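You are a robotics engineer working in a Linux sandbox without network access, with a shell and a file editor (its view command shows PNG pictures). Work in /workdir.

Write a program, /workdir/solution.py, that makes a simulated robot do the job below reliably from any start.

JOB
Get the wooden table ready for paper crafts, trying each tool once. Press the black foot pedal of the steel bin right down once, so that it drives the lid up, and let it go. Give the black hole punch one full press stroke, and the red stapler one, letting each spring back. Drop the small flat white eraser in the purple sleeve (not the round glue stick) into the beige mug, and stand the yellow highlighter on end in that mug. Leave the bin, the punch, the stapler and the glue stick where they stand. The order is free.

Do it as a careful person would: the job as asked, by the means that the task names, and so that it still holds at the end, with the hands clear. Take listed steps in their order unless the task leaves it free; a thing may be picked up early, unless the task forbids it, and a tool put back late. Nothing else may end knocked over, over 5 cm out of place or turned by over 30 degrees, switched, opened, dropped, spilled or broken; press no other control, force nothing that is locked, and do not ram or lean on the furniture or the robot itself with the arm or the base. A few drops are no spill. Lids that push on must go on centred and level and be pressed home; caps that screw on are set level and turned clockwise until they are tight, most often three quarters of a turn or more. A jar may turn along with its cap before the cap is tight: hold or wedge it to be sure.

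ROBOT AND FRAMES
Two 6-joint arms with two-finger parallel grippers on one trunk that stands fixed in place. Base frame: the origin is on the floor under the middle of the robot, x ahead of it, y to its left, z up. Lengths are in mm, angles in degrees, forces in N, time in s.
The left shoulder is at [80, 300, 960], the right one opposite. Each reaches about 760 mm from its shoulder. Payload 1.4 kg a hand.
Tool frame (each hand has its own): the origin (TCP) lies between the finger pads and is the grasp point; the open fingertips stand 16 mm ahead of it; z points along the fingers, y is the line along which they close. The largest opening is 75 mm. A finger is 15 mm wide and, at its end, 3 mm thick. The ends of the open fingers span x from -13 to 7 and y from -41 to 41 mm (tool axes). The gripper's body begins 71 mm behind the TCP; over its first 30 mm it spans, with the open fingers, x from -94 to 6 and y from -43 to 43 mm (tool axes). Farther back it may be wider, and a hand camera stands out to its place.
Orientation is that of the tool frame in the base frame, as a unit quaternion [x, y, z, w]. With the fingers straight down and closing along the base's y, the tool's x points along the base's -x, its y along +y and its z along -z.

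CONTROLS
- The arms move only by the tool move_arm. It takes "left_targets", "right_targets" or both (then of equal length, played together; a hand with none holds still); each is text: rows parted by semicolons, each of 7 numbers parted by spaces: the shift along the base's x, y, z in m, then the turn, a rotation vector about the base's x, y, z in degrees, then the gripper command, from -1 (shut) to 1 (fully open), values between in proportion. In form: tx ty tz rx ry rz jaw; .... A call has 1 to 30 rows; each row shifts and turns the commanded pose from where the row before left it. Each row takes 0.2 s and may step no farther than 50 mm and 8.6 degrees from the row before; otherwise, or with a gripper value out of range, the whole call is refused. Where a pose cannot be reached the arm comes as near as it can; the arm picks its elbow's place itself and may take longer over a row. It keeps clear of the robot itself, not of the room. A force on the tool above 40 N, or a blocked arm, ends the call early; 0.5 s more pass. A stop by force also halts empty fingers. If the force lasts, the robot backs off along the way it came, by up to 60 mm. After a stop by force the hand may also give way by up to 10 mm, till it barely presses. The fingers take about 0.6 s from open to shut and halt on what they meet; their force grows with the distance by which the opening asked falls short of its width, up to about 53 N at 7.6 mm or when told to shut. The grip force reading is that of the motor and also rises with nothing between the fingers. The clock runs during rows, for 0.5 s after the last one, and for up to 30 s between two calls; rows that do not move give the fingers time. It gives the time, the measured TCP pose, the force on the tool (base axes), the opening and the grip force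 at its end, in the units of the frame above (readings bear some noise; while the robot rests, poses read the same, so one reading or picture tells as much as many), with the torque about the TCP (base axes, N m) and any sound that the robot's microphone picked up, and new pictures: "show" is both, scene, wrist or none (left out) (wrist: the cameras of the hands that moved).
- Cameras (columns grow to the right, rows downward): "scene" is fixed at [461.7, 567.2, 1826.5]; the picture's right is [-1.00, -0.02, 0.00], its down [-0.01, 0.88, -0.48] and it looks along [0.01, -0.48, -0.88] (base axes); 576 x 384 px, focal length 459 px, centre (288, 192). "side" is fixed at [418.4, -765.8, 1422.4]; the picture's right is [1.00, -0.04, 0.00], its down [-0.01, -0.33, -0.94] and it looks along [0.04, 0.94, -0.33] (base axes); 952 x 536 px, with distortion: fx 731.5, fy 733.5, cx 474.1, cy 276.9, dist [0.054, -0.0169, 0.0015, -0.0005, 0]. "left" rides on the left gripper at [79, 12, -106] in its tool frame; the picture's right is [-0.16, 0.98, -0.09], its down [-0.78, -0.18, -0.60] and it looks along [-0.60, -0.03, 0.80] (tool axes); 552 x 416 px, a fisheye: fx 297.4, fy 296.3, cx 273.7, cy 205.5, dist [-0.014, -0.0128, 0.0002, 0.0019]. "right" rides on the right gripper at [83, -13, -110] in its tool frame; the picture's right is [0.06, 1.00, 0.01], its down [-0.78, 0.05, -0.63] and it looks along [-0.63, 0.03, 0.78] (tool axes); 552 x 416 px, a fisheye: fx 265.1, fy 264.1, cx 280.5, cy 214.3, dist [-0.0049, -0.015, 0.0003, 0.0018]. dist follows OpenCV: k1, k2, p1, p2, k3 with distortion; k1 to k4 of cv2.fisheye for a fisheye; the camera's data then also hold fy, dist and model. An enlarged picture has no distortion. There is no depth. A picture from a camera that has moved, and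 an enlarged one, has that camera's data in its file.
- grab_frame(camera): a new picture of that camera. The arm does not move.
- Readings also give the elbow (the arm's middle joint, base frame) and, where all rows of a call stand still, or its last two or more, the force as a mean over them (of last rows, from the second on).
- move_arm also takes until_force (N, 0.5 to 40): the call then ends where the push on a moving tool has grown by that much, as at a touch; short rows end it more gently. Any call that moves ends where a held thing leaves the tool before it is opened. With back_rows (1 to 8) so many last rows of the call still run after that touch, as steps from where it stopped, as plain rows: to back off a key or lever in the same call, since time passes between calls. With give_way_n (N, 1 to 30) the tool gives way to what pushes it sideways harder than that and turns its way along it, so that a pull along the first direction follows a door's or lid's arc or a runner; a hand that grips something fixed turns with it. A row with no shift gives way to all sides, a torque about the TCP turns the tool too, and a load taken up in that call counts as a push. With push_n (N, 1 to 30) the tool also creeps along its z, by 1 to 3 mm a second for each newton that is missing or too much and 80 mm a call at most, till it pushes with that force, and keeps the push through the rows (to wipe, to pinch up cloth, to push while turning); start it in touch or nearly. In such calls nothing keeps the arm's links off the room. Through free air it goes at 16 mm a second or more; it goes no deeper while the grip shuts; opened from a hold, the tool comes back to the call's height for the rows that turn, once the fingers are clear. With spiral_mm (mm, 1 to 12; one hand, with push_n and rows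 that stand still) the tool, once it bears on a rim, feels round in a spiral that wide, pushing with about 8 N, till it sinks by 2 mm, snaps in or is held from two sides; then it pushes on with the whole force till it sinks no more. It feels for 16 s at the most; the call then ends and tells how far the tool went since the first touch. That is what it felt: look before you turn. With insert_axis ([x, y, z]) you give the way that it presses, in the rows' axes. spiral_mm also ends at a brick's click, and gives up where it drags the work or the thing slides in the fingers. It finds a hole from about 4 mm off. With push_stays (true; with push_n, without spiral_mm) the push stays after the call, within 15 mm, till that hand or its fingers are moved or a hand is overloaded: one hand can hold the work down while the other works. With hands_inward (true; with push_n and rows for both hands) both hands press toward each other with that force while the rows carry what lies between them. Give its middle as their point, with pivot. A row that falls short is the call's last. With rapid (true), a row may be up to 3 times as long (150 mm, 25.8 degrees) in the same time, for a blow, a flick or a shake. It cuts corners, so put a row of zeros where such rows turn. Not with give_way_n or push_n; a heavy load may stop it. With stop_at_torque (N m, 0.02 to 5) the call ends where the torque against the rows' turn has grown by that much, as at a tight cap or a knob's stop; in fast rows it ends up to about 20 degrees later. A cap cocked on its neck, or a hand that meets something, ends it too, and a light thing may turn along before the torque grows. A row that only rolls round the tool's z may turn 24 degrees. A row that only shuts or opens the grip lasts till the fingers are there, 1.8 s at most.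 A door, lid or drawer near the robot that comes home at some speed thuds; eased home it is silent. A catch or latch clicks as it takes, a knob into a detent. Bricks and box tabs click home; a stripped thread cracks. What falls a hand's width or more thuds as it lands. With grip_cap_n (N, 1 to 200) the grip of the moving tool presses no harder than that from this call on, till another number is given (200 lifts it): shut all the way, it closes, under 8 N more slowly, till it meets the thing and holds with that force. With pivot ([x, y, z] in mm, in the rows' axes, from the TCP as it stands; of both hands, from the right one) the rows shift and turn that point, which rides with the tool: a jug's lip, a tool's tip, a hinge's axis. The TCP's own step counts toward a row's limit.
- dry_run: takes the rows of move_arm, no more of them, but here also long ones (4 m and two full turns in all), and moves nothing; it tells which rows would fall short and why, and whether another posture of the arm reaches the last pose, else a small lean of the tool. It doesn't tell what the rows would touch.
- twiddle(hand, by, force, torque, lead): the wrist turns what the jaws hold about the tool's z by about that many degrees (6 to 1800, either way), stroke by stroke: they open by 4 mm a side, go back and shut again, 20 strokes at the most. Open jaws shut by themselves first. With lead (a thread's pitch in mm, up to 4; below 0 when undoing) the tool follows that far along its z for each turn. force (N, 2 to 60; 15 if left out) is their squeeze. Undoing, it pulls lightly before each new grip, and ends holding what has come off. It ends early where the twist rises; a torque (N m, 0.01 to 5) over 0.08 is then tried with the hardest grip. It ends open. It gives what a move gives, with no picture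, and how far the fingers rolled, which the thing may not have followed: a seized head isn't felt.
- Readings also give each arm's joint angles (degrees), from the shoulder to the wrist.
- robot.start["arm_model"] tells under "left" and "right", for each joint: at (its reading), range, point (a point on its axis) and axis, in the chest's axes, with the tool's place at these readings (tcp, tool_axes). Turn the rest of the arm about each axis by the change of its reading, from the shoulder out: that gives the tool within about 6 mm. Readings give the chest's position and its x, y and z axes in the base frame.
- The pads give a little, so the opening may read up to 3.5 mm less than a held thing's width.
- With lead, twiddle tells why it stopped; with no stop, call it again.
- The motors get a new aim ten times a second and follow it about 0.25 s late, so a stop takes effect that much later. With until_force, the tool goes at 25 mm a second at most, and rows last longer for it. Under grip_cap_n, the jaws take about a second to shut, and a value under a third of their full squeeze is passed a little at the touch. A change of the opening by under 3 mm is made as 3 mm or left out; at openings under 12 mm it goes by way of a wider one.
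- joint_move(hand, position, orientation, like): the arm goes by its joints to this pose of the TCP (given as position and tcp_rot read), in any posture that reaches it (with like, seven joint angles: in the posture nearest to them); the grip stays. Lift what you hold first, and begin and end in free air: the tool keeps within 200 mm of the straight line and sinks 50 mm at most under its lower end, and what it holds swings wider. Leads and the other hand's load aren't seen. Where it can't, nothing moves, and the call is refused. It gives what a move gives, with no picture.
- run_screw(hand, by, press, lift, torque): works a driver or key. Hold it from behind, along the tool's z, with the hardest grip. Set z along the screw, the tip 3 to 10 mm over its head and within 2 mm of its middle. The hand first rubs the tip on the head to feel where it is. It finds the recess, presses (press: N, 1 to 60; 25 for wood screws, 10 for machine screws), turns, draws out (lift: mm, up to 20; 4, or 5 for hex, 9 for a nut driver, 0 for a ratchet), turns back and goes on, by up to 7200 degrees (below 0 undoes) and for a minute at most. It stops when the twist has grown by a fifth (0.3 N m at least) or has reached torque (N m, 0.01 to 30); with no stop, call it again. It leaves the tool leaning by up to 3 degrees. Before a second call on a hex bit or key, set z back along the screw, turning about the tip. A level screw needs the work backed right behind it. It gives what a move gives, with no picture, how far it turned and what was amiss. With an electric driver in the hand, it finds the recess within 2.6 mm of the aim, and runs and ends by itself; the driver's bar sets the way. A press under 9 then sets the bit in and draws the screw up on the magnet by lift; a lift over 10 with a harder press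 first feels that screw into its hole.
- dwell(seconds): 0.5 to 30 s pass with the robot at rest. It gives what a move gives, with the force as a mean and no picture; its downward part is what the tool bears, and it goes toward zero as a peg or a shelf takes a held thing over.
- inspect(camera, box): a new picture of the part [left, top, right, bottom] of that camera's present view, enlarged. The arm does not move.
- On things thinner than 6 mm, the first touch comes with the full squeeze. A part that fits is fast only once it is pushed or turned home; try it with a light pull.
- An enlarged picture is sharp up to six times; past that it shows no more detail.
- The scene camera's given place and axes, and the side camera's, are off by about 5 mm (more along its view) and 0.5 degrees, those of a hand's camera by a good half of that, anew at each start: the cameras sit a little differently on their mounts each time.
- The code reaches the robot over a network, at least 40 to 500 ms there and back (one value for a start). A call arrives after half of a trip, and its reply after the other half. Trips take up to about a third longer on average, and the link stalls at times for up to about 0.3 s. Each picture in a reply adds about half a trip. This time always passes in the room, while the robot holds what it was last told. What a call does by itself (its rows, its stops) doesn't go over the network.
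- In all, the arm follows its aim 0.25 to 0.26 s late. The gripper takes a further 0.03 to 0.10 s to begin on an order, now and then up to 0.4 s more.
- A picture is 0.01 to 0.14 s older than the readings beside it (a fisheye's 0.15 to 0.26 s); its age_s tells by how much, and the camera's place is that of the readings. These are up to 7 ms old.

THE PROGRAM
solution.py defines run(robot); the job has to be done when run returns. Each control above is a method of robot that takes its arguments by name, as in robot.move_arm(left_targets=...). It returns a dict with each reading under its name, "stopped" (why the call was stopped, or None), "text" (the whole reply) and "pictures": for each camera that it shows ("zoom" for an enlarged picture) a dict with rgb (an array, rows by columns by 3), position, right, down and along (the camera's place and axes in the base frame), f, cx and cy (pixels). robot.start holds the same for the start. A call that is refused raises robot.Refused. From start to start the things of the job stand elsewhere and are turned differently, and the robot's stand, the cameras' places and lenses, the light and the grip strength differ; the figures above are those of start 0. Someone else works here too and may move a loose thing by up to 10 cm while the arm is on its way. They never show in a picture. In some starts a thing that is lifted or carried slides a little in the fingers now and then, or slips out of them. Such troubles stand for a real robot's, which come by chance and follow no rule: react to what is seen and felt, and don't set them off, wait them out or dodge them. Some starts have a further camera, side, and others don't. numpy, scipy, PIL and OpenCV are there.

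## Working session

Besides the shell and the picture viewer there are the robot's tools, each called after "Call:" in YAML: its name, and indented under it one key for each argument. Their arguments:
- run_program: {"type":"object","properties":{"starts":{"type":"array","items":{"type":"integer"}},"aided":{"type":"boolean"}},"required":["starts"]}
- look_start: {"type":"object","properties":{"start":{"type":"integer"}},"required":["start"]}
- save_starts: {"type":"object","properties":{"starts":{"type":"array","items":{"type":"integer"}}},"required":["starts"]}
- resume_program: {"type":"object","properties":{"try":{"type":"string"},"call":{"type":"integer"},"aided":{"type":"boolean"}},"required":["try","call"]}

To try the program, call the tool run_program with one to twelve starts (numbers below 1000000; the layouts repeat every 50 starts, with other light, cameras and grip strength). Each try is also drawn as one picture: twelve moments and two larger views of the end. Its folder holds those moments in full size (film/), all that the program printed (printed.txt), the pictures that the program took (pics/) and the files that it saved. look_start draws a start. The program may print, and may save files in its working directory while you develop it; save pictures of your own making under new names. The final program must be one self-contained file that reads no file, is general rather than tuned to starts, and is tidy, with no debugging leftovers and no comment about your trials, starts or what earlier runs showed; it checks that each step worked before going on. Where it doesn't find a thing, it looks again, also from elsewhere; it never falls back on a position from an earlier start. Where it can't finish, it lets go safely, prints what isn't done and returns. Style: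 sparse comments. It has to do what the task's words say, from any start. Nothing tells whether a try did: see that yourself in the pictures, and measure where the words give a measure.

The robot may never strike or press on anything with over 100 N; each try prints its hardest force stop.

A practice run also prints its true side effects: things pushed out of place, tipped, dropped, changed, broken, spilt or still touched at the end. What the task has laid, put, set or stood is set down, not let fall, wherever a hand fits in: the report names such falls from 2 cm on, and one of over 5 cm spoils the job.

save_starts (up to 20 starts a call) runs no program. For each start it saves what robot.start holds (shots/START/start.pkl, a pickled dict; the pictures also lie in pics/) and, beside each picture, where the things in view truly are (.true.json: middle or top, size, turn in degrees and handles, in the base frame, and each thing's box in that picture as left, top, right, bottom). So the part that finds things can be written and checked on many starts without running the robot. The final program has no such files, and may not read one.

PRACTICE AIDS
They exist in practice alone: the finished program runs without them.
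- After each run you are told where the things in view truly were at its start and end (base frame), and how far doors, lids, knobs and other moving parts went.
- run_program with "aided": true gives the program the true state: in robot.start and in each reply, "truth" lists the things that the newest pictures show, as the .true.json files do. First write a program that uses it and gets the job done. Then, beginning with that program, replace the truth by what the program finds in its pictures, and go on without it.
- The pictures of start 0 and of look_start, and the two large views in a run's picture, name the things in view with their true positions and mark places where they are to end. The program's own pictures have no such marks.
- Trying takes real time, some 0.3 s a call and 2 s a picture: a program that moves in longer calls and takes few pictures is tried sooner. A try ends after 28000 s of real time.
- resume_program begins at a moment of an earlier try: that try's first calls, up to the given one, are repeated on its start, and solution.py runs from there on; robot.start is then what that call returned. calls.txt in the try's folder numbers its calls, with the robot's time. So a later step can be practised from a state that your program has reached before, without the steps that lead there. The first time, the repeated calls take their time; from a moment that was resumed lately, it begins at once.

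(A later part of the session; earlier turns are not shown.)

```bash
cd /workdir; cat src/40_view.py src/50_scene.py
```

```text
# Pictures.

COLOURS = ['red', 'purple', 'yellow', 'dark', 'cream', 'pale']
Outline = namedtuple('Outline', 'points normals colours parts')


def colour_maps(rgb):
    """How much of each colour a pixel has, scaled so that a thing stands out from the wood by 1 or more."""
    r, g, b = np.moveaxis(cv2.GaussianBlur(rgb.astype(np.float32), (0, 0), .7), 2, 0)
    light = np.maximum(np.maximum(r, g), b) + 40
    return np.vstack([np.clip(((r - g - .7 * abs(g - b)) / light - .12) / .16, 0, 3),
                      np.clip((np.minimum(b - g, 2.5 * (r - g)) / light - .02) / .16, 0, 3),
                      np.clip((g - b - abs(r - g)) / (light + 100) / .09, 0, 3),
                      -np.log(np.maximum(r + abs(r - b), 25) + 30) / .27,
                      (np.log(g + 30) + 20 * (g - .6 * r - .4 * b) / (g + 50)) / .55,
                      (2 * b - r) / (light + 20) / .12])


def sample(image, pixels):
    return cv2.remap(image, pixels.astype(np.float32), None, cv2.INTER_LINEAR, borderValue=np.nan)


def axes_across(ray):
    first = unit(np.cross(ray, [.001, .002, 1]))
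    return np.array([first, np.cross(unit(ray), first)])


def pierces(part, eye, points, beyond, grown):
    """Whether the rays from the eye to the points, lengthened by the factor beyond, meet the part."""
    rate = (points - eye) @ part.planes[:, :3].T + 1e-9
    crossing = (grown - part.planes[:, :3] @ eye - part.planes[:, 3]) / rate
    return np.where(rate < 0, crossing, 0).max(1) < np.where(rate > 0, crossing, beyond).min(1)


class View:
    """A picture with its camera. Pictures from one place share a station."""

    def __init__(self, picture, station):
        self.station = station
        self.maps = colour_maps(picture['rgb'])
        self.height, self.width = picture['rgb'].shape[:2]
        self.focal = np.array([picture['f'], picture.get('fy', picture['f'])])
        self.centre = np.array([picture['cx'], picture['cy']]) - .5
        self.fisheye, self.dist = picture.get('model') == 'fisheye', picture.get('dist', np.zeros(5))
        self.eye = np.array(picture['position'], float)
        self.axes = Rotation.from_matrix(np.c_[picture['right'], picture['down'], picture['along']]).as_matrix()
        self.blind = np.full((self.height, self.width), np.nan, np.float32)
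        self.blind[2:-2, 2:-2] = 0
        if self.fisheye:
            rows, columns = np.indices(self.blind.shape)
            self.blind[np.hypot(columns - self.centre[0], rows - self.centre[1]) > .99 * self.focal[0]] = np.nan

    def project(self, points):
        x, y, z = np.moveaxis((points - self.eye) @ self.axes, -1, 0)
        if self.fisheye:
            r = np.hypot(x, y) + 1e-9
            angle = np.arctan2(r, z)
            gain = angle / r * np.polyval([*self.dist[::-1], 1], np.minimum(angle, 1.3) ** 2)
            return np.stack([x * gain, y * gain], -1) * self.focal + self.centre
        k1, k2, p1, p2, k3 = self.dist
        x, y = x / np.maximum(z, 20), y / np.maximum(z, 20)
        r = np.minimum(x * x + y * y, 1.5)
        gain = np.polyval([k3, k2, k1, 1], r) + 2 * (p1 * y + p2 * x)
        return np.stack([x * gain + p2 * r, y * gain + p1 * r], -1) * self.focal + self.centre

    def grain(self, point):
        """A pixel's width at this point."""
        return length(point - self.eye) / self.focal[0]

    def blot(self, mask, loop):
        cv2.fillPoly(mask, [np.clip(self.project(loop), -1e4, 1e4).round().astype(np.int32)], np.nan)

    def hide_balls(self, centres, radii):
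        circle = turn(2, np.arange(0, 360, 20) * DEG)[:, 0, :2]
        for centre, radius in zip(centres, radii):
            ray = centre - self.eye
            if ray @ self.axes[:, 2] > radius + 25:
                self.blot(self.blind, centre + (radius + 4 + length(ray) / 70) * circle @ axes_across(ray))

    def rim(self, corners, spacing):
        """Points along the outline of a convex body as seen from here, and their outward normals."""
        middle, rays = corners.mean(0), corners - self.eye
        ahead = middle - self.eye
        flat = rays @ axes_across(ahead).T * (ahead @ ahead / (rays @ ahead))[:, None]
        loop = cv2.convexHull(flat.astype(np.float32), returnPoints=False).ravel()
        loop = np.r_[loop, loop[0]]
        way = np.r_[0, np.cumsum(length(np.diff(flat[loop], axis=0)))]
        share, side = np.modf(np.interp(np.arange(spacing / 2, way[-1], spacing), way, np.arange(len(way))))
        start, end = corners[loop[side.astype(int)]], corners[loop[side.astype(int) + 1]]
        points = start + share[:, None] * (end - start)
        normals = unit(np.cross(end - start, points - self.eye))
        return points, normals * np.sign(((points - middle) * normals).sum(1))[:, None]

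    def outline(self, shape, origin, axes, spacing=4):
        """The rims of a shape's parts, less what other parts hide or continue in the same colour."""
        inverse = np.linalg.inv(axes).T
        eye, pieces = (self.eye - origin) @ inverse, []
        for number, part in enumerate(shape.parts):
            if not part.colour:
                continue
            points, normals = self.rim(origin + part.corners @ axes.T, spacing)
            shown = np.ones(len(points), bool)
            for other in shape.parts:
                if other is not part and other.colour == part.colour:
                    shown &= ~pierces(other, eye, (points + 1.5 * normals - origin) @ inverse, 9, 0)
                elif other is not part:
                    shown &= ~pierces(other, eye, (points - origin) @ inverse, 1, -1)
            count = shown.sum()
            pieces.append((points[shown], normals[shown], np.full(count, COLOURS.index(part.colour)),
                           np.full(count, number)))
        return Outline(*map(np.concatenate, zip(*pieces)))

    def colour(self, colours, pixels, blind):
        return sample(self.maps, pixels + np.multiply.outer(colours, [0, self.height])) + sample(blind, pixels)

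    def contrast(self, outline, blind, width, shifts=np.zeros((1, 2))):
        """For each shift in pixels and each point of the outline: 1 at a clear edge, 0 at none, NaN if unseen."""
        if not len(outline.points):
            return np.zeros((len(shifts), 0))
        width = max(width, 1.6 * self.grain(outline.points[0]))
        inner, outer = (self.colour(outline.colours, self.project(outline.points + d * outline.normals) + shifts[:, None],
                                    blind) for d in (-width, width))
        return np.clip(inner - outer, -.3, 1)

    def slide(self, outline, blind, reach, width):
        """The evidence for the outline where it fits best within reach, and the shift in pixels to there."""
        if not len(outline.points):
            return 0., np.zeros(2)
        grain = self.grain(outline.points[0])
        shifts = disc_grid(reach, max(width, 1.2 * grain))
        evidence = np.nansum(self.contrast(outline, blind, width, shifts / grain) - .35, 1)
        best = np.argmax(evidence - .15 * np.abs(evidence) * (length(shifts) / reach) ** 2)
        return evidence[best], shifts[best] / grain

    def edges(self, outline, blind, shift, reach):
        """How far outside each point the picture's edge lies, and how strong it is."""
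        grain = self.grain(outline.points[0])
        step = max(grain, 1) / 4
        across = np.arange(-int(2 * reach / step) - 5, int(2 * reach / step) + 6) * step
        pixels = self.project(outline.points + across[:, None, None] * outline.normals) + shift
        profile = self.colour(outline.colours, pixels, blind)
        fall = np.nan_to_num(profile[:-10] - profile[10:]) * np.exp(-(across[5:-5, None] / reach) ** 2 / 4)
        peak = np.maximum(fall - .7 * fall.max(0), 0) + 1e-9
        return across[5:-5] @ peak / peak.sum(0), np.clip(fall.max(0), 0, 1) * np.isfinite(profile[len(across) // 2])

    def displaced(self, points, shift):
        """The points, moved across their rays so that they show so many pixels farther."""
        across = axes_across(points.mean(0) - self.eye)
        slopes = self.project(points[:, None] + across) - self.project(points)[:, None]
        return points + (shift @ np.linalg.inv(slopes)) @ across


# What is known of the table and the things on it.

WORK_AREA = np.stack(np.meshgrid(np.arange(-150., 1150, 4), np.arange(-1100., 1100, 4), indexing='ij'), -1)
JOINT_ERROR = np.array([1, 1.5, 2, 2, 1.5, 2]) * DEG
Sighting = namedtuple('Sighting', 'view thing points planes weights noise')


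def twist_error(shift, degrees):
    return [shift] * 3 + [degrees * DEG] * 3


def twisted(p, R, twist):
    return p + R @ twist[:3], R @ cv2.Rodrigues(twist[3:])[0]


def grade(contrast):
    """What share of an outline shows, and how well that share matches."""
    shown = np.isfinite(contrast).sum()
    return shown / max(len(contrast), 20), np.nansum(contrast) / max(shown, 1)


class Thing:
    """A shape with its place: x, y, yaw and scale."""

    def __init__(self, shape, place):
        self.shape, self.place, self.columns = shape, np.array(place, float), None

    def frame(self, table):
        return np.r_[self.place[:2], table], turn(2, self.place[2]) * self.place[3]

    def point(self, table, x=0., z=0.):
        origin, axes = self.frame(table)
        return origin + axes @ [x, 0, z]

    def blocks(self, table):
        yaw, scale = self.place[2:]
        return [Block(*self.point(table, part.middle[0])[:2], yaw, *scale * part.half[:2], scale * part.rounding,
                      table + scale * part.corners[:, 2].max(), part.wall, table + scale * part.corners[:, 2].min())
                for part in self.shape.parts]


class Scene:
    def __init__(self, arms):
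        self.arms = arms
        self.state, self.prior, self.firmness, self.covariance = np.zeros(0), np.zeros(0), *np.zeros((2, 0, 0))
        self.table_column = self.unknown([30], [900])
        self.joint_columns = {arm: self.unknown(JOINT_ERROR) for arm in arms}
        self.mount_columns = {arm.side: self.unknown(twist_error(2.5, .3)) for arm in arms}
        self.mount_columns.update({camera: self.unknown(twist_error(5, .4)) for camera in ('scene', 'side')})
        self.things, self.views, self.sightings = {}, [], []

    @property
    def table(self):
        return self.state[0]

    def unknown(self, errors, guess=None):
        guess = np.zeros(len(errors)) if guess is None else guess
        self.state, self.prior = np.r_[self.state, guess], np.r_[self.prior, guess]
        self.firmness = block_diag(self.firmness, np.diag(1 / np.square(errors)))
        self.covariance = block_diag(self.covariance, np.diag(np.square(errors)))
        return np.arange(len(self.state) - len(errors), len(self.state))

    def table_block(self):
        return Block(0, 0, 0, 5000, 5000, 0, self.table)

    def blocks(self, but=None):
        return [block for name, thing in self.things.items() if name != but for block in thing.blocks(self.table)]

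    def forget_views(self):
        for view in self.views:
            view.maps = view.blind = None
        self.views = []

    def add_view(self, camera, picture):
        arm = next((arm for arm in self.arms if arm.side == camera), None)
        view = View(picture, (camera, *np.round(picture['position'] / 40)))
        view.arm, view.columns, view.mount = arm, self.mount_columns[camera], (view.eye, view.axes)
        if arm:
            p, R = arm.pose(arm.reading)
            view.reading, view.mount = arm.reading, ((view.eye - p) @ R, R.T @ view.axes)
            view.columns = np.r_[view.columns, self.joint_columns[arm], self.unknown(twist_error(1.2, .2))]
        self.place_camera(view)
        for arm in self.arms:
            view.hide_balls(*arm.balls(arm.q, arm.opening))
        self.views.append(view)
        return view

    def place_camera(self, view):
        """Sets the camera's pose from the state, and its shift and turn for a change in each unknown."""
        values = self.state[view.columns]
        if view.arm:
            p, R = view.arm.pose(view.reading + values[6:12] + 1e-5 * np.eye(7, 6))
            eye, axes = twisted(*view.mount, values[:6] + values[12:])
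            eyes, view.axes = p + R @ eye, R[-1] @ axes
            view.eye = eyes[-1]
            by_joints = np.c_[eyes[:6] - view.eye, Rotation.from_matrix(R[:6] @ R[-1].T).as_rotvec()].T / 1e-5
            view.slopes = np.c_[block_diag(view.axes, view.axes), by_joints, block_diag(view.axes, view.axes)]
        else:
            view.eye, view.axes = twisted(*view.mount, values)
            view.slopes = block_diag(view.axes, view.axes)

    def set_state(self, state):
        self.state = state
        for arm in self.arms:
            arm.offsets = state[self.joint_columns[arm]]
        for view in {*self.views, *(sighting.view for sighting in self.sightings)}:
            self.place_camera(view)
        for thing in {sighting.thing for sighting in self.sightings}:
            thing.place = state[thing.columns]

    def misfit(self, view, thing, points, normals):
        """The points' distances from planes through the eye, their slopes, and the unknowns these belong to."""
        rays, arms = points - view.eye, points - thing.point(self.table)
        slopes = np.c_[normals[:, 2], np.c_[-normals, np.cross(normals, rays)] @ view.slopes]
        columns = np.r_[self.table_column, view.columns]
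        if thing.columns is not None:
            slopes = np.c_[slopes, normals[:, :2], np.cross(arms, normals)[:, 2], (arms * normals).sum(1)]
            columns = np.r_[columns, thing.columns]
        return (rays * normals).sum(1), slopes, columns

    def solve(self, patience):
        for outlier in patience:
            matrix, pull = self.firmness.copy(), self.firmness @ (self.prior - self.state)
            for view, thing, points, planes, weights, noise in self.sightings:
                origin, axes = thing.frame(self.table)
                misfit, slopes, columns = self.misfit(view, thing, origin + points @ axes.T, planes @ view.axes.T)
                weighted = slopes.T * weights / (noise ** 2 + (misfit / outlier) ** 2)
                matrix[np.ix_(columns, columns)] += weighted @ slopes
                pull[columns] -= weighted @ misfit
            self.covariance = np.linalg.inv(matrix)
            self.set_state(self.state + self.covariance @ pull)

    def doubt(self, view, thing):
        """How far from where it is expected the thing may show in this view."""
        point = thing.point(self.table)
        _, slopes, columns = self.misfit(view, thing, np.array([point, point]), axes_across(point - view.eye))
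        return min(45, 3 + 2.5 * np.sqrt(np.trace(slopes @ self.covariance[np.ix_(columns, columns)] @ slopes.T)))

    def mask(self, view, things):
        blind = view.blind.copy()
        for thing in things:
            origin, axes = thing.frame(self.table)
            for part in thing.shape.parts:
                points, normals = view.rim(origin + part.corners @ axes.T, 6)
                view.blot(blind, points + 3 * normals)
        return blind

    def blind_to(self, view, thing):
        """The view's mask, with the things that stand before this one."""
        distance = length(thing.place[:2] - view.eye[:2])
        return self.mask(view, [other for name, other in self.things.items()
                                if name != thing.shape.name and length(other.place[:2] - view.eye[:2]) < distance])

    def in_view(self, view, thing):
        point = thing.point(self.table, z=thing.shape.spots[0].z)
        margin = thing.shape.radius / view.grain(point)
        pixel = view.project(point)
        return (pixel > -margin).all() and (pixel < [view.width + margin, view.height + margin]).all()

    def sight(self, view, thing, search):
        """Measures the thing's edges in this view, after a search nearby if asked."""
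        self.sightings = [s for s in self.sightings if s.view is not view or s.thing is not thing]
        if not self.in_view(view, thing):
            return
        origin, axes = thing.frame(self.table)
        outline, blind, grain = view.outline(thing.shape, origin, axes), self.blind_to(view, thing), view.grain(origin)
        shift = view.slide(outline, blind, self.doubt(view, thing), 3)[1] if search else np.zeros(2)
        share, match = grade(view.contrast(outline, blind, 3, shift[None])[0])
        if share > .25 and match > .45:
            outward, strength = view.edges(outline, blind, shift, (2.5 if search else 1.2) + grain / 2)
            rays = unit(view.displaced(outline.points + outward[:, None] * outline.normals, shift) - view.eye)
            planes = unit(outline.normals - rays * (rays * outline.normals).sum(1)[:, None]) @ view.axes
            weights = strength ** 2 * min(.25, 12 / (strength ** 2).sum())
            points = (outline.points - origin) @ np.linalg.inv(axes).T
            self.sightings.append(Sighting(view, thing, points, planes, weights, .6 + .4 * grain))

    def fit(self, views, things):
        for search, patience in ((True, (30, 6, 2)), (True, (6, 2)), (False, (2, 1.5))):
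            for view, thing in itertools.product(views, things):
                self.sight(view, thing, search)
            self.solve(patience)

    def verdict(self, view, thing):
        """Whether the view shows the thing in its place: yes 1, no -1, can't tell 0."""
        if not self.in_view(view, thing):
            return 0
        outline = view.outline(thing.shape, *thing.frame(self.table))
        contrast = view.contrast(outline, self.blind_to(view, thing), 3)[0]
        share, match = grade(contrast[outline.parts == 0])
        overall = grade(contrast)[1]
        return int(share > .35 and match > .6 and overall > .5) - int(share > .6 and max(match, overall) < .4)

    def votes(self, name):
        return sum(self.verdict(view, self.things[name]) for view in self.views)

    def places(self, shape, spot, count):
        """Where on the table the views agree best that this spot of colour lies."""
        points = np.dstack([WORK_AREA, np.full(WORK_AREA.shape[:2], self.table + spot.z)])
        span = np.arange(-int(spot.ring / 4 + spot.width), int(spot.ring / 4 + spot.width) + 1) * 4.
        off = (np.hypot(*np.meshgrid(span, span)) - spot.ring) / spot.width
        kernels = [kernel / kernel.sum() for kernel in (np.exp(-off ** 2), np.exp(-off ** 2 / 4))]
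        votes = np.zeros(points.shape[:2], np.float32)
        for view in self.views:
            blind = self.mask(view, [thing for name, thing in self.things.items() if name != shape.name])
            colour = view.colour(COLOURS.index(spot.colour), view.project(points), blind)
            layers = np.dstack([np.nan_to_num(colour), np.isfinite(colour)]).astype(np.float32)
            inner, outer = (cv2.filter2D(layers, -1, kernel) for kernel in kernels)
            excess = np.maximum(inner[..., 0] - inner[..., 1] * outer[..., 0] / np.maximum(outer[..., 1], .01), 0)
            votes += excess / (excess + .5)
        votes[np.min([length(WORK_AREA - arm.root[:2]) for arm in self.arms], 0) > 1000] = 0
        for block in TRUNK + self.blocks(but=shape.name):
            votes[block.footprint().gap(points) < 10 + spot.ring] = 0
        peaks = np.flatnonzero((votes == cv2.dilate(votes, np.ones((15, 15)))) & (votes > .01))
        return list(WORK_AREA.reshape(-1, 2)[peaks[np.argsort(-votes.flat[peaks])[:count]]])

    def guess(self, shape, spot, place):
        """The evidence for the shape with its spot near this place, and the thing turned as fits best."""
        unturned = Thing(shape, [*place, 0, 1])
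        views = [(view, self.blind_to(view, unturned), 8 + spot.width / 4 + self.doubt(view, unturned))
                 for view in self.views if self.in_view(view, unturned)]

        def evidence(yaw, width):
            thing = Thing(shape, [*place - spot.x * turn(2, yaw)[:2, 0], yaw, 1])
            outlines = (view.outline(shape, *thing.frame(self.table), 7) for view, _, _ in views)
            return sum(max(view.slide(outline, blind, reach, width)[0], 0)
                       for outline, (view, blind, reach) in zip(outlines, views)), thing

        step = min(14 / shape.radius, 20 * DEG)
        coarse = sorted(np.arange(0, 2 * np.pi, step), key=lambda yaw: -evidence(yaw, 5)[0])[:4]
        return max((evidence(yaw + change * step, 3) for yaw in coarse for change in (-1 / 3, 0, 1 / 3)),
                   key=lambda pair: pair[0])

    def adopt(self, thing):
        """Fits a guessed thing to the views, and keeps it if it stands free and shows from two stations."""
        thing.columns = self.unknown([12, 12, .15, thing.shape.size_error], thing.place)
        before = self.state, self.covariance, self.sightings
        self.fit(self.views, [thing])
        verdicts = [self.verdict(view, thing) for view in self.views]
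        stations = {view.station for view, verdict in zip(self.views, verdicts) if verdict > 0}
        free = all(block.footprint().gap(thing.point(self.table)) > 5 for block in self.blocks(but=thing.shape.name))
        if free and len(stations) > 1 and sum(verdicts) > 0:
            self.things[thing.shape.name] = thing
            return True
        state, self.covariance, self.sightings = before
        self.set_state(state)
        return False

    def leads(self, name, count):
        """Shapes, spots and places to try for a thing, the likeliest first."""
        ranked = [(rank, shape, spot, place) for shape in SHAPES if shape.name == name for spot in shape.spots
                  for rank, place in enumerate(self.places(shape, spot, count))]
        return [lead[1:] for lead in sorted(ranked, key=lambda lead: lead[0])]

    def find(self, name):
        for shape, spot, place in self.leads(name, 3):
            rivals = [other for other in SHAPES if other is not shape and other.spots[0].colour == spot.colour == 'purple']
            guesses = [self.guess(shape, spot, place)] + [self.guess(other, other.spots[0], place) for other in rivals]
            thing = max(guesses, key=lambda pair: pair[0])[1]
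            if thing.shape.name == name and self.adopt(thing):
                return True
        return False
```

```bash
cd /workdir; cat src/55_plans.py src/60_job.py src/70_run.py
```

```text
# Choosing how the hands go about each step.

Size = namedtuple('Size', 'length width height')
Lever = namedtuple('Lever', 'spots z stroke slant force')
SIZES = {ERASER: Size(62, 22, 12), HIGHLIGHTER: Size(122, 17, 17)}
LEVERS = {BIN: Lever([(155, 0), (155, -24), (155, 24)], 44, 28, 0, 26),
          PUNCH: Lever([(31, 0), (33, -30), (33, 30)], 66, 19, .1, 26),
          STAPLER: Lever([(48, 0)], 60, 17, 0, 26)}
GRASP_PLAY, RELEASE_PLAY = 28, 16
END_GRIP = {ERASER: 0, HIGHLIGHTER: 38}


class Plan(namedtuple('Plan', 'cost arm thing offsets turns hold direct', defaults=[None] * 5 + [True])):
    """Tool poses about a thing, from where the hand waits to where it acts."""

    def goal(self, table):
        return self.thing.point(table) + self.offsets[-1]

    def way(self, table):
        return self.arm.joints(self.thing.point(table) + self.offsets, self.turns)


class Hold(namedtuple('Hold', 'name middle angle')):
    """Where a thing lies between the fingers: its middle in the tool frame, and its axis from x toward z."""

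    @property
    def axis(self):
        return turn(1, -self.angle)[:, 0]

    def balls(self):
        size = SIZES[self.name]
        centres = self.middle + np.linspace(-.5, .5, 8)[:, None] * (size.length - size.width) * self.axis
        return np.c_[centres, np.full(8, size.width / 2 + 1)]


def tilt(R):
    return np.arccos(np.clip(-R[..., 2, 2], -1, 1)) / DEG


def cheapest(plans):
    return min(plans, key=lambda plan: plan.cost, default=Plan(np.inf))


def pinches(name, insets, leans, banks, skews):
    """Ways to pinch a lying thing with the fingertips on the table, in its frame: poses, holds and their costs."""
    size = SIZES[name]
    flip, inset, lean, bank, skew = grid((0, 180), insets, leans, banks, skews).T
    R = turn(2, (flip + skew) * DEG) @ turn(0, bank * DEG) @ turn(1, -lean * DEG) @ turn(0, np.pi)
    tips = grid((-5, 3), (-size.width / 2 - 3, size.width / 2 + 3), TIP[2:])
    depth = (size.height / 2 + (R[:, 2] @ tips.T).min(1)) / R[:, 2, 2]
    p = size.height / 2 * UP - inset[:, None] * turn(2, flip * DEG)[:, :, 0] - depth[:, None] * R[:, :, 2]
    offsets = p + np.multiply.outer([60, 22, 0], unit(UP - R[:, :, 2]))
    middles = depth[:, None] * UP + inset[:, None] * turn(1, -lean * DEG)[:, :, 0]
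    holds = [Hold(name, middle, angle) for middle, angle in zip(middles, lean * DEG)]
    return offsets, R, holds, bank ** 2 / 12 + skew ** 2 / 16 + lean ** 2 / 150


class Planner:
    def __init__(self, scene):
        self.scene = scene
        self.on_table = []

    def obstacles(self, arm, but=None):
        blocks = TRUNK + self.scene.blocks(but)
        blocks += [Block(other.root[0] + 80, other.root[1], 0, 230, 70, 50, 2000)
                   for other in self.scene.arms if other is not arm]
        if BIN not in self.scene.things:
            blocks.append(Block(*arm.root[:2], 0, 5000, 5000, 5000, 2000, 5000 - 410))
        return blocks

    def press(self, name):
        scene, thing, lever = self.scene, self.scene.things[name], LEVERS[name]
        origin, axes = thing.frame(scene.table)
        handle, *rest = thing.blocks(scene.table)
        plans = []
        for arm, (x, y) in itertools.product(scene.arms, lever.spots):
            spot = axes @ [x, y, lever.z]
            R = arm.orientations(origin + spot)
            R = R[tilt(R) < 78]
            p = spot + 3 * UP - R @ (TIP - [0, 0, 3])
            offsets = np.array([p + 30 * UP - 35 * R[:, :, 2], p + 14 * UP, p, p - (lever.stroke + 8) * UP])
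            ways = arm.joints(origin + offsets, R)
            strained = arm.strained(ways[-1], -lever.force * UP)
            blocks = self.obstacles(arm, name) + [block for block in rest if block.top > handle.top]
            cost = arm.awkwardness(ways, blocks, 0, touched=[scene.table_block()])
            cost += arm.awkwardness(ways[2:3], [], 0, touched=[handle._replace(top=scene.table + spot[2] - 5)]) / 2
            cost += tilt(R) / 2 + angle_between(arm.pose(strained)[1], R) / DEG + abs(y) / 4
            cost[arm.slack(strained) < 1] = np.inf
            i = cost.argmin()
            plans.append(Plan(cost[i], arm, thing, offsets[:3, i], R[i]))
        return cheapest(plans)

    def pinch_costs(self, arm, name, places, offsets, R, play):
        """How awkward each pinch is for the thing lying at each place."""
        yaws = turn(2, places[:, 2])
        origins = np.c_[places[:, :2], np.full(len(places), self.scene.table)]
        ways = arm.joints(origins[:, None] + np.einsum('pij,snj->spni', yaws, offsets), yaws[:, None] @ R)
        cost = arm.awkwardness(ways.reshape(len(offsets), -1, 6), self.obstacles(arm, name), SIZES[name].width + play,
                               touched=[self.scene.table_block()])
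        return cost.reshape(len(places), len(R))

    def grasps(self, name, insets, leans):
        """The best grasp for each arm and lean."""
        thing = self.scene.things[name]
        for arm, lean in itertools.product(self.scene.arms, leans):
            offsets, R, holds, cost = pinches(name, insets, [lean], range(-40, 41, 5), range(-20, 21, 10))
            cost += self.pinch_costs(arm, name, thing.place[None], offsets, R, GRASP_PLAY)[0]
            i = cost.argmin()
            if np.isfinite(cost[i]):
                yield Plan(cost[i], arm, thing, offsets[:, i], R[i], holds[i])

    def pick(self, name, detour):
        """A grasp to take the thing to the mug or, if that is worth the detour, to lay it more handily first."""
        plans = [plan._replace(cost=plan.cost + self.deliver(plan.arm, plan.hold).cost)
                 for plan in self.grasps(name, [END_GRIP[name]], range(-40, 41, 10))]
        if cheapest(plans).cost > detour + 30:
            insets = np.array([0, -1, 1]) * SIZES[name].length / 4
            plans += [plan._replace(cost=plan.cost / 2 + self.lay(plan.arm, plan.hold).cost + detour, direct=False)
                      for plan in sorted(self.grasps(name, insets, range(-40, 41, 10)), key=lambda plan: plan.cost)[:4]]
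        return cheapest(plans)

    def lay(self, arm, hold):
        """Lays the held thing down among the other things, where it can be taken up well for the mug."""
        name, scene = hold.name, self.scene
        hull = ConvexHull(np.array(self.on_table))
        places = grid(*(np.arange(low, high, 25) for low, high in zip(hull.min_bound, hull.max_bound)),
                      np.arange(0, 180, 20) * DEG)
        along = np.multiply.outer(np.linspace(-.5, .5, 5) * SIZES[name].length, turn(2, places[:, 2])[:, :, 0])
        points = np.c_[places[:, :2], np.full(len(places), scene.table)] + along
        inside = (points[1:4, :, :2] @ hull.equations[:, :2].T + hull.equations[:, 2]).max((0, 2)) < 5
        free = np.min([block.footprint().gap(points) for block in scene.blocks(but=name)], (0, 1)) > 35
        places = places[inside & free & (length(places[:, :2] - arm.root[:2]) < 620)]
        if not len(places):
            return Plan(np.inf)
        afterwards = np.full(len(places), 500.)
        for other, lean in itertools.product(scene.arms, (-20, 0, 10, 20, 30)):
            offsets, R, holds, cost = pinches(name, [END_GRIP[name]], [lean], (-20, -10, 0, 10, 20), [0])
            cost += self.deliver(other, holds[2]).cost
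            if np.isfinite(cost).any():
                cost = cost + self.pinch_costs(other, name, places, offsets, R, GRASP_PLAY)
                afterwards = np.minimum(afterwards, cost.min(1))
        inset = hold.middle[0] / np.cos(hold.angle)
        offsets, R, _, cost = pinches(name, [inset], [hold.angle / DEG], range(-40, 41, 10), [0])
        distance = length(places[:, :2] - (scene.things[name].place if name in scene.things else arm.pose(arm.q)[0])[:2])
        cost = cost / 4 + self.pinch_costs(arm, name, places, offsets, R, GRASP_PLAY) / 2
        cost += (afterwards + distance / 15)[:, None]
        place, i = np.unravel_index(cost.argmin(), cost.shape)
        yaw = turn(2, places[place, 2])
        return Plan(cost[place, i], arm, Thing(None, [*places[place], 1]), offsets[:, i] @ yaw.T, yaw @ R[i], hold)

    def deliver(self, arm, hold):
        return self.drop(arm, hold) if hold.name == ERASER else self.stand(arm, hold)

    def drop(self, arm, hold):
        """Holds the eraser as deep in the mug as the fingers fit."""
        R = arm.orientations(self.scene.things[MUG].point(self.scene.table))
        waiting = (MUG_RIM + 40 + 25 * abs(R[:, 2] @ hold.axis))[:, None] * UP
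        plans = []
        for depth in (24, 12, 0, -12, -24):
            offsets = np.linspace(waiting, (MUG_RIM - depth) * UP, 3) - R @ hold.middle
            plans.append(self.into_mug(arm, hold, offsets, np.array([R] * 3), 24 - depth + tilt(R) / 4, hold.balls()))
        return cheapest(plans)

    def stand(self, arm, hold):
        """Holds the highlighter upright in the mug with its end on the floor; far out, the hand tips on its way."""
        mug, size = self.scene.things[MUG].point(self.scene.table), SIZES[HIGHLIGHTER]
        R = arm.orientations(mug)
        R = R[R[:, 2] @ hold.axis < -np.cos(33 * DEG)]
        axis = R @ hold.axis
        lean = np.arccos(np.minimum(-axis[:, 2], 1))
        foot = (MUG_FLOOR + size.width / 2 * np.sin(lean))[:, None] * UP + 42 * axis * [1, 1, 0]
        heights = np.array([1, .7, .4, .12, 0])
        plans = []
        for tipping in (0, 15):
            turns = Rotation.from_rotvec(np.outer(heights * tipping * DEG, unit(np.cross(mug - arm.root, UP))))
            turns = turns.as_matrix()[:, None] @ R
            offsets = foot + heights[:, None, None] * (MUG_RIM + 22) * UP - turns @ (hold.middle + size.length / 2 * hold.axis)
            plans.append(self.into_mug(arm, hold, offsets, turns, (lean / DEG) ** 2 / 15 + tipping / 2, NOTHING))
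        return cheapest(plans)

    def into_mug(self, arm, hold, offsets, turns, cost, load):
        if not len(cost):
            return Plan(np.inf)
        mug = self.scene.things[MUG]
        ways = arm.joints(mug.point(self.scene.table) + offsets[[0, -1]], turns[[0, -1]])
        blocks = self.obstacles(arm, hold.name) + [self.scene.table_block()]
        cost = cost + arm.awkwardness(ways, blocks, SIZES[hold.name].width + RELEASE_PLAY, load)
        i = cost.argmin()
        return Plan(cost[i], arm, mug, offsets[:, i], turns[:, i], hold)


# The job.

NEEDED = [STAPLER, HIGHLIGHTER, ERASER, MUG, PUNCH, BIN]
CLEAR_SIGHT = unit(np.array([-.42, 0, .9]))
GRIP_FORCE = 30
MOST_LAG = 33 * DEG


class Workshop:
    def __init__(self, robot):
        self.robot = robot
        self.arms = [Arm(robot, side) for side in ('left', 'right')]
        self.scene = Scene(self.arms)
        self.planner = Planner(self.scene)
        self.fixed = [camera for camera in ('scene', 'side') if camera in robot.start['pictures']]
        self.random = np.random.default_rng(0)

    def travel(self, arm, goal):
        for other in self.arms:
            if other is not arm:
                self.park(other)
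        arm.travel(goal, self.planner.obstacles(arm) + [self.scene.table_block()])

    def park(self, arm):
        if length(arm.command - PARKED) > .01:
            arm.travel(PARKED + arm.offsets, self.planner.obstacles(arm) + [self.scene.table_block()])

    # Looking.

    def picture(self, camera):
        view = self.scene.add_view(camera, self.robot.grab_frame(camera=camera)['pictures'][camera])
        self.scene.fit([view], self.scene.things.values())
        return view

    def close_ups(self, point, radius):
        views = []
        for camera in self.fixed:
            whole = View(self.robot.start['pictures'][camera], None)
            size, pixel = np.array([whole.width, whole.height]), whole.project(point)
            if (pixel > 0).all() and (pixel < size).all():
                half = np.minimum(radius / whole.grain(point) * size / whole.height, size / 2)
                centre = np.clip(pixel, half, size - half)
                reply = self.robot.inspect(camera=camera, box=np.r_[centre - half, centre + half].astype(int).tolist())
                views.append(self.scene.add_view(camera, reply['pictures']['zoom']))
        self.scene.fit(views, self.scene.things.values())
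        return views

    def viewpoint(self, arm, point, steepness):
        """A free posture in which the hand's camera looks down at the point from a new side."""
        q = self.random.uniform(LOWEST + 6 * DEG, HIGHEST - 6 * DEG, (30000, 6)) * [0, 1, 1, 1, .7, 1]
        p, R = arm.pose(q)
        eye, ahead = p + R @ arm.camera, R @ CLEAR_SIGHT
        distance = (eye[:, 2] - point[2]) / np.maximum(-ahead[:, 2], .01)
        met, wanted = eye + distance[:, None] * ahead - arm.root, point - arm.root
        q[:, 0] = np.arctan2(wanted[1], wanted[0]) - np.arctan2(met[:, 1], met[:, 0])
        cost = distance / 200 + 3 * steepness * ahead[:, 2] + .25 * length(q - arm.aim)
        useful = (abs(length(met[:, :2]) - length(wanted[:2])) < 25) & (distance > 190) & (arm.slack(q) > 4)
        useful &= np.minimum(eye[:, 0], p[:, 0]) > arm.root[0] + 150
        q, cost = q[useful], cost[useful]
        p, R = arm.pose(q)
        for view in self.scene.views:
            cost += 1.5 * np.exp(-(length(p + R @ arm.camera - view.eye) / 120) ** 2)
        roof = self.scene.table_block()._replace(top=self.scene.table + 80)
        cost[arm.room(q, self.planner.obstacles(arm) + [roof], arm.jaws, arm.load) < 40] = np.inf
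        return q[cost.argmin()] if np.isfinite(cost).any() else arm.aim

    def glance(self, arm):
        arm.rest(.6)
        return self.picture(arm.side)

    def look_at(self, arm, point, steepness=1):
        self.travel(arm, self.viewpoint(arm, point, steepness))
        return self.glance(arm)

    def arms_near(self, point):
        nearest, other = sorted(self.arms, key=lambda arm: length(point - arm.root))
        busy = [arm for arm in self.arms if len(arm.load)]
        return busy or [nearest] + [other] * int(length(point - other.root) < 850)

    def survey(self):
        scene = self.scene
        for arm in self.arms:
            arm.shift(max(1010 - arm.pose(arm.aim)[0][2], 1) * UP, 40)
            arm.follow(PARKED)
        for camera in self.fixed:
            self.picture(camera)
        spots = [place for name in NEEDED[:4] for _, _, place in scene.leads(name, 1)]
        middle = np.r_[np.median(spots or [[500, 0]], axis=0), scene.table]
        leftward = unit(np.cross(UP, middle))
        looks = [(arm, middle) for arm in self.arms_near(middle)]
        looks += [(self.arms_near(middle + d * leftward)[0], middle + d * leftward) for d in (-300, -150, 150)]
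        for arm, point in sorted(looks, key=lambda look: look[0].side, reverse=True):
            self.look_at(arm, point)
        missing = [name for name in NEEDED if not scene.find(name)]
        for name in missing[::-1]:
            self.search(name)
        for name in (GLUE, NAPKINS):
            scene.find(name)
        scene.fit(scene.views, scene.things.values())
        for thing in scene.things.values():
            origin, axes = thing.frame(scene.table)
            self.planner.on_table += [(origin + axes @ corner)[:2] for part in thing.shape.parts for corner in part.corners]

    def search(self, name, near=None):
        """Looks for a thing from more and more places."""
        scene = self.scene
        for attempt in range(7):
            leads = [place for _, _, place in scene.leads(name, 2)]
            if near is not None and attempt < 3:
                place = near[:2]
            elif leads and attempt % 3 < 2:
                place = leads[attempt // 3 % len(leads)]
            else:
                place = self.arms[attempt % 2].root[:2] + 500 * turn(2, self.random.uniform(-.9, .9))[:2, 0]
            point = np.r_[place, scene.table]
            arms = self.arms_near(point)
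            self.look_at(arms[attempt % 2 % len(arms)], point)
            if attempt in (0, 3):
                self.close_ups(point, 200)
            if scene.find(name):
                return True
        return False

    def locate(self, name, near=None):
        if name not in self.scene.things and not self.scene.find(name) and not self.search(name, near):
            raise Trouble(f'the {name} is not to be seen')

    def look_afresh(self, arm):
        self.scene.forget_views()
        return [self.glance(arm)] + [self.picture(camera) for camera in self.fixed]

    def all_in_place(self, arm, name):
        """Checks from where the hand waits that nothing has been moved, and finds again what has."""
        scene = self.scene
        scene.forget_views()
        self.glance(arm)
        self.picture(self.fixed[0])
        if scene.votes(name) < 1 or min(map(scene.votes, scene.things)) < 0:
            for camera in self.fixed[1:]:
                self.picture(camera)
        in_place = True
        for other, thing in list(scene.things.items()):
            if scene.votes(other) < (other == name):
                del scene.things[other]
                if other == name:
                    self.locate(name, thing.place)
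                    in_place = False
                elif scene.find(other):
                    in_place &= length(scene.things[other].place[:2] - thing.place[:2]) < 8
                else:
                    scene.things[other] = thing
        return in_place

    # Acting.

    def approach(self, name, make_plan, opening=None):
        for _ in range(4):
            self.locate(name)
            plan = make_plan()
            if not np.isfinite(plan.cost):
                raise Trouble(f'no hand can get at the {name}')
            if opening is not None:
                plan.arm.jaws = opening
            self.travel(plan.arm, plan.way(self.scene.table)[0])
            if self.all_in_place(plan.arm, name):
                return plan
        raise Trouble(f'the place of the {name} stays uncertain')

    def press(self, name):
        scene, lever = self.scene, LEVERS[name]
        plan = self.approach(name, lambda: self.planner.press(name), 0)
        arm, way, touch = plan.arm, plan.way(scene.table), plan.goal(scene.table)
        arm.follow(way[1], step=15)
        arm.sink_to(touch + 7 * UP, 0)
        arm.sink_to(touch - 2 * UP, 2)
        direction = -UP - lever.slant * turn(2, plan.thing.place[2])[:, 0]

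        def pressing(force, deeper=0):
            height = max(arm.pose(arm.q)[0][2] - deeper, touch[2] - lever.stroke - 25)
            return arm.strained(arm.joints(np.r_[touch[:2], height], plan.turns), force * direction)

        aims = [arm.aim]
        for force in np.linspace(6, lever.force, 9):
            if angle_between(arm.pose(pressing(force))[1], arm.pose(arm.q)[1]) > MOST_LAG:
                # An arm that ends a call this far behind its aim counts as blocked, so the rest goes in one call.
                peak = pressing(lever.force, 4)
                arm.follow(peak, peak, peak, peak, aims[-1], step=22)
                break
            aims.append(pressing(force))
            arm.follow(aims[-1], step=12)
        arm.rest(1)
        depth = touch[2] - arm.pose(arm.q)[0][2]
        arm.follow(*aims[-2::-2], aims[0], way[1], way[0], step=16)
        if depth < .8 * lever.stroke:
            raise Trouble(f'the {name} went down by only {depth:.0f} mm')

    def holds(self, arm, name):
        size = SIZES[name]
        return size.height - 6 < arm.opening < size.width + 5

    def grasp(self, plan):
        arm, name, way = plan.arm, plan.hold.name, plan.way(self.scene.table)
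        arm.follow(way[1], step=15)
        arm.sink_to(plan.goal(self.scene.table) - 2 * UP, 5)
        arm.grip(0, grip_cap_n=GRIP_FORCE)
        del self.scene.things[name]
        arm.load = plan.hold.balls()
        arm.follow(*way[-2::-1], step=15)
        if not self.holds(arm, name):
            raise Trouble(f'the grasp missed the {name}')

    def let_go(self, plan, deeper):
        arm, way = plan.arm, plan.way(self.scene.table)
        arm.follow(*way[:-1], step=15)
        if not self.holds(arm, plan.hold.name):
            raise Trouble(f'the {plan.hold.name} slipped out')
        arm.sink_to(plan.goal(self.scene.table) - deeper * UP, deeper)
        arm.grip(SIZES[plan.hold.name].width + RELEASE_PLAY)
        arm.load = NOTHING
        arm.follow(*way[-2::-1], step=12)

    def put_in_mug(self, name):
        scene, planner = self.scene, self.planner
        for detour in (50, 100, np.inf):
            self.locate(MUG)
            plan = self.approach(name, lambda: planner.pick(name, detour), SIZES[name].width + GRASP_PLAY)
            arm, hold = plan.arm, plan.hold
            self.grasp(plan)
            if plan.direct:
                break
            plan = planner.lay(arm, hold)
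            self.travel(arm, plan.way(scene.table)[0])
            self.let_go(plan, 2)
            self.look_afresh(arm)
            self.locate(name, plan.thing.place)
        plan = self.approach(MUG, lambda: planner.deliver(arm, hold))
        self.close_ups(arm.pose(arm.q)[0] - 40 * UP, 130)
        self.let_go(plan, 4 * (name == HIGHLIGHTER))
        self.look_at(arm, scene.things[MUG].point(scene.table, z=20), 4)
        self.close_ups(scene.things[MUG].point(scene.table, z=60), 110)


def run(robot):
    w = Workshop(robot)
    w.survey()
    for step, name in ((w.press, BIN), (w.press, PUNCH), (w.press, STAPLER), (w.put_in_mug, ERASER), (w.put_in_mug, HIGHLIGHTER)):
        try:
            step(name)
        except Trouble as trouble:
            print(trouble)
            if 'stopped' in str(trouble) or name in SIZES: return
    for arm in w.arms:
        w.park(arm)
```

```bash
cd /workdir; cat mk.sh dev/logger.py dev/truth_things.py dev/lab.py dev/ed.py; cat dev/ptest.py
```

```text
#!/bin/sh
cd /workdir
if [ "$1" = final ]; then cat src/*.py > solution.py; else cat src/*.py dev/truth_things.py dev/logger.py > solution.py; fi
python3 -c "import solution" && wc -l solution.py


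import pickle, traceback
LOG = dict(views=[], truth={}, notes=[])
np.set_printoptions(precision=1, suppress=True, linewidth=190)
def note(*a):
    LOG['notes'].append(f"[{LOG.get('calls', 0)}|{len(LOG['views'])}] " + ' '.join(map(str, a)))
def hook(cls, name, before=None, after=None):
    f = getattr(cls, name)
    def g(*a, **k):
        if before: before(*a, **k)
        r = f(*a, **k)
        if after: after(r, *a, **k)
        return r
    setattr(cls, name, g)
def _view(self, camera, picture):
    pic = dict(picture); pic['rgb'] = cv2.imencode('.png', picture['rgb'])[1]
    LOG['views'].append((camera, pic, [(a.reading.copy(), a.opening) for a in self.arms], dict(LOG['truth']), len(self.views), list(self.things), LOG.get('hold')))
hook(Scene, 'add_view', _view)
def _err(sc, n):
    try:
        W, z = true_things(LOG['truth']); d = sc.things[n].place - W[n].place
        return f'err({d[0]:.0f},{d[1]:.0f},{sc.table - z:.0f},{(d[2] / DEG + 180) % 360 - 180:.0f})'
    except KeyError: return ''
hook(Scene, 'find', None, lambda r, s, n, *a: note('find', n, r and s.things[n].place, _err(s, n)))
hook(Workshop, 'all_in_place', None, lambda r, s, a, n: note('in place', n, r, {k[:3]: s.scene.votes(k) for k in s.scene.things}, _err(s.scene, n)))
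def _plan(p, s, n, *a):
    R = np.reshape(p.turns, (-1, 3, 3))[-1]; LOG['plan'] = p; LOG['scene'] = s.scene; LOG['hold'] = p.hold and tuple(p.hold)
    note('plan', n, p.arm.side, f'cost {p.cost:.0f} tilt {tilt(R):.0f} bank {np.arcsin(R[2, 1]) / DEG:.0f}', p.hold and round(p.hold.angle / DEG), p.direct, p.way(s.scene.table)[-1] / DEG)
hook(Workshop, 'approach', None, _plan)
def _moved(r, a, *x, **k):
    p = LOG.get('plan')
    if not p or p.arm is not a: return
    P, R = a.pose(a.q); d = P - p.goal(LOG['scene'].table)
    if length(d) > 60: return
    n = p.thing.shape.name; T = LOG['truth']; key = {BIN: 'trash can pedal', PUNCH: 'hole punch lever', STAPLER: 'stapler arm'}.get(n)
    R0 = np.reshape(p.turns, (-1, 3, 3))[-1]
    extra = (T.get(key, {}).get('now'), T.get('trash can lid', {}).get('now') if n == BIN else '', f"F={LOG.get('force', 0):.0f}") if key else ()
    note('   at', d @ turn(2, p.thing.place[2]), f'rot {angle_between(R, R0) / DEG:.0f} lag {angle_between(R, a.pose(a.aim)[1]) / DEG:.0f} aimz {a.pose(a.aim)[0][2] - P[2]:.0f} open {a.opening}', LOG['last'].get(a.side + '_ft_force'), *extra, LOG['last'].get('sound', ''))
    LOG['force'] = 0
hook(Arm, 'follow', None, _moved)
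hook(Arm, 'rest', None, _moved)
hook(Arm, 'strained', lambda a, q, f: LOG.update(force=-f[2] * (q.ndim == 1)))
hook(Trouble, '__init__', lambda s, *a: note('TROUBLE', *a))

class Spy:
    def __init__(s, r):
        s.r = r; s.start = r.start; s.Refused = r.Refused; s.note(r.start); LOG['start'] = r.start; LOG['calls'] = 0
    def note(s, reply):
        LOG['calls'] = LOG.get('calls', 0) + 1
        for t in reply.get('truth') or []:
            o = LOG['truth'].get(t['name'])
            if o and 'size' in t and 'centre' in t and length(np.subtract(t['centre'], o['centre'])) > 4: note('      truth', t['name'], o['centre'], '->', t['centre'], t['yaw'], t['tilt'])
            LOG['truth'][t['name']] = t
        LOG['last'] = reply
        return reply
    def __getattr__(s, k):
        return lambda **kw: s.note(getattr(s.r, k)(**kw))

_run = run
def run(robot):
    try: _run(Spy(robot))
    except Exception: traceback.print_exc(limit=-3); note(traceback.format_exc())
    finally:
        LOG.pop('plan', 0); LOG.pop('scene', 0)
        pickle.dump(LOG, open('log.pkl', 'wb')); open('notes.txt', 'w').write('\n'.join(LOG['notes']) + '\n')
def true_things(T):
    S = {s.name: s for s in SHAPES[::-1]}; W = {}
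    z = T['stapler arm']['pivot'][2] - 24 if 'stapler' not in T else T['stapler']['foot_top_z'][0]
    for n in (ERASER, HIGHLIGHTER):
        if n in T: W[n] = Thing(S[n], [*T[n]['centre'][:2], T[n]['yaw'] * DEG, 1])
    if 'mug' in T:
        y = T['mug']['yaw'] * DEG; W[MUG] = Thing(S[MUG], [*(T['mug']['centre'] - 18.5 * turn(2, y)[:, 0])[:2], y, 1])
    elif 'cart mug' in T:
        t = T['cart mug']; W[MUG] = Thing(S[MUG], [*t.get('top', t.get('centre'))[:2], t['yaw'] * DEG, 1])
    for n, k, px, hx in ((STAPLER, 'stapler arm', -59, 40), (PUNCH, 'hole punch lever', -27, 35), (BIN, 'trash can pedal', None, 153)):
        if k in T:
            h = np.array(T[k]['handles'][0]); d = (h - T[k]['pivot'])[:2]; s = length(d) / (hx - px) if px else 1
            a = np.cross(T[k]['axis'], UP)[:2]; d = unit(a * np.sign(a @ d))
            W[n] = Thing(S[n], [*(h[:2] - hx * s * d), np.arctan2(d[1], d[0]), s])
    if GLUE in T:
        t = T[GLUE]; W[GLUE] = Thing([s for s in SHAPES if s.name == GLUE][int(np.ptp(t['foot_top_z']) < 50)], [*t['centre'][:2], t['yaw'] * DEG, 1])
    return W, z
import os;os.environ['OMP_NUM_THREADS']=os.environ['OPENBLAS_NUM_THREADS']='1'
import sys,glob,pickle,time,types;sys.path[:0]=['.','dev']
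for _f in sorted(glob.glob('src/*.py')): exec(compile(open(_f).read(),_f,'exec'))
cv2.setNumThreads(1)
from mont import mont
from truths import load
np.set_printoptions(precision=1,suppress=True,linewidth=190)
exec(open('dev/truth_things.py').read())
def rebuild(path,upto=None):
    L=pickle.load(open(path+'/log.pkl','rb'));r=types.SimpleNamespace(start=L['start'])
    arms=[Arm(r,s) for s in('left','right')];sc=Scene(arms)
    for e in L['views'][:upto]: feed(sc,e)
    return sc,L
def feed(sc,e):
    cam,pic,st=e[:3]
    for a,(q,o) in zip(sc.arms,st): a.reading,a.opening=q,o
    pic=dict(pic);pic['rgb']=cv2.imdecode(pic['rgb'],1);v=sc.add_view(cam,pic);v.rgb=pic['rgb'];return v
def draw(sc,v,things=None,k=1):
    im=cv2.resize(v.rgb[...,::-1],None,fx=k,fy=k,interpolation=cv2.INTER_CUBIC)
    m=cv2.resize(np.isnan(v.blind).astype(np.uint8),None,fx=k,fy=k)>0;im[m]=im[m]//2+np.uint8([60,0,0])
    for t in things or sc.things.values():
        if not sc.in_view(v,t): continue
        o=v.outline(t.shape,*t.frame(sc.table));c=v.contrast(o,sc.blind_to(v,t),3)[0]
        for u,cc in zip(v.project(o.points),c):
            if np.isfinite(cc): cv2.circle(im,tuple(((u+.5)*k-.5).round().astype(int).tolist()),k-1,(0,255,0) if cc>.5 else (255,0,255),-1)
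    return im
def errors(sc,T):
    W,z=true_things(T);o=[f'z{sc.table-z:+.0f}']
    for n in NEEDED+[GLUE,NAPKINS]:
        t=sc.things.get(n)
        if t is None: o.append(n[:4]+':NONE');continue
        vd=[sc.verdict(v,t) for v in sc.views];s=f'+{vd.count(1)}'+(f'-{vd.count(-1)}' if -1 in vd else '')
        if n in W:
            d=t.place-W[n].place;a=(d[2]/DEG+180)%360-180
            o.append(f'{n[:4]}{s}({d[0]:.0f},{d[1]:.0f},{a:.0f})'+('!!' if length(d[:2])>15 or abs(a)>8 and n!=GLUE else ''))
        else: o.append(n[:4]+s)
    return ' '.join(o)
def sub(f,a,b,n=1):
    s=open(f).read();assert a in s,(f,a);open(f,'w').write(s.replace(a,b) if n==0 else s.replace(a,b,n))
def between(f,a,b,new):
    s=open(f).read();i=s.index(a);j=s.index(b,i+1) if b else len(s);open(f,'w').write(s[:i]+new+s[j:])
exec(open('dev/lab.py').read())
def RR(p): return np.reshape(p.turns,(-1,3,3))[-1]
def desc(p): return f"{p.arm.side[0]}{p.cost:.0f}/t{tilt(RR(p)):.0f}" if np.isfinite(p.cost) else 'NONE'
for i in map(int,sys.argv[1:]):
    r=types.SimpleNamespace(start=pickle.load(open(f'shots/{i}/start.pkl','rb')));arms=[Arm(r,s) for s in('left','right')];sc=Scene(arms)
    sc.things,sc.state[0]=true_things(load(i));pl=Planner(sc);o=[];t=time.time()
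    if MUG not in sc.things: sc.things[MUG]=Thing(SHAPES[3],[251,813,162*DEG,1])
    for th in sc.things.values():
        og,ax=th.frame(0);pl.on_table+=list((og+np.vstack([p.corners for p in th.shape.parts])@ax.T)[:,:2])
    for n in LEVERS: o.append(n[:3]+':'+desc(pl.press(n)))
    for n in SIZES:
      for k in range(3):
        p=pl.pick(n,40+60*k)
        if not np.isfinite(p.cost): o.append(n[:3]+':NONE');break
        s=f"{n[:3]}:{desc(p)} b{np.arcsin(abs(RR(p)[2,1]))/DEG:.0f} l{p.hold.angle/DEG:.0f}>"
        if p.direct:
            d=pl.deliver(p.arm,p.hold)
            o.append(s+desc(d)+(f" h{(d.offsets[-1]+RR(d)@p.hold.middle)[2]:.0f}" if n==ERASER else f" lean{np.arccos(min(1,-RR(d)[2]@p.hold.axis))/DEG:.0f}"));break
        d=pl.lay(p.arm,p.hold);o.append(s+f'lay{length(d.thing.place[:2]-sc.things[n].place[:2]):.0f}');sc.things[n].place=d.thing.place
      del sc.things[n]
    print(i,*o,f'{time.time()-t:.0f}s',sep=' | ',flush=True)
```

```bash
cd /workdir; ls runs/009_start0 runs/009_start0/film; tail -n 22 runs/009_start0/calls.txt | cut -c1-220; echo; tail -n 10 runs/009_start14/calls.txt | cut -c1-260
```

```text
runs/009_start0:
calls.txt
film
film.png
log.pkl
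notes.txt
pics
printed.txt
solution.py

runs/009_start0/film:
00_0s.png
01_12s.png
02_25s.png
03_52s.png
04_63s.png
05_81s.png
06_93s.png
07_110s.png
08_123s.png
09_145s.png
10_160s.png
11_180s.png
96 149.7 s grab_frame
97 150.2 s inspect
98 150.4 s inspect
99 152.0 s move_arm
100 153.1 s move_arm
101 154.4 s move_arm
102 156.1 s move_arm
103 160.2 s move_arm
104 161.4 s dwell
105 161.6 s grab_frame
106 162.0 s inspect
107 162.3 s inspect
108 165.2 s move_arm
109 166.5 s dwell
110 166.7 s grab_frame
111 167.1 s grab_frame
112 168.5 s move_arm
113 173.9 s move_arm
114 175.0 s move_arm
115 176.1 s move_arm
116 177.2 s move_arm
117 179.9 s move_arm

85 155.3 s move_arm
86 156.7 s dwell
87 156.9 s grab_frame
88 157.4 s grab_frame
89 158.9 s move_arm
90 165.6 s move_arm
91 170.4 s move_arm
92 172.5 s move_arm
93 174.7 s move_arm
94 175.9 s move_arm
```

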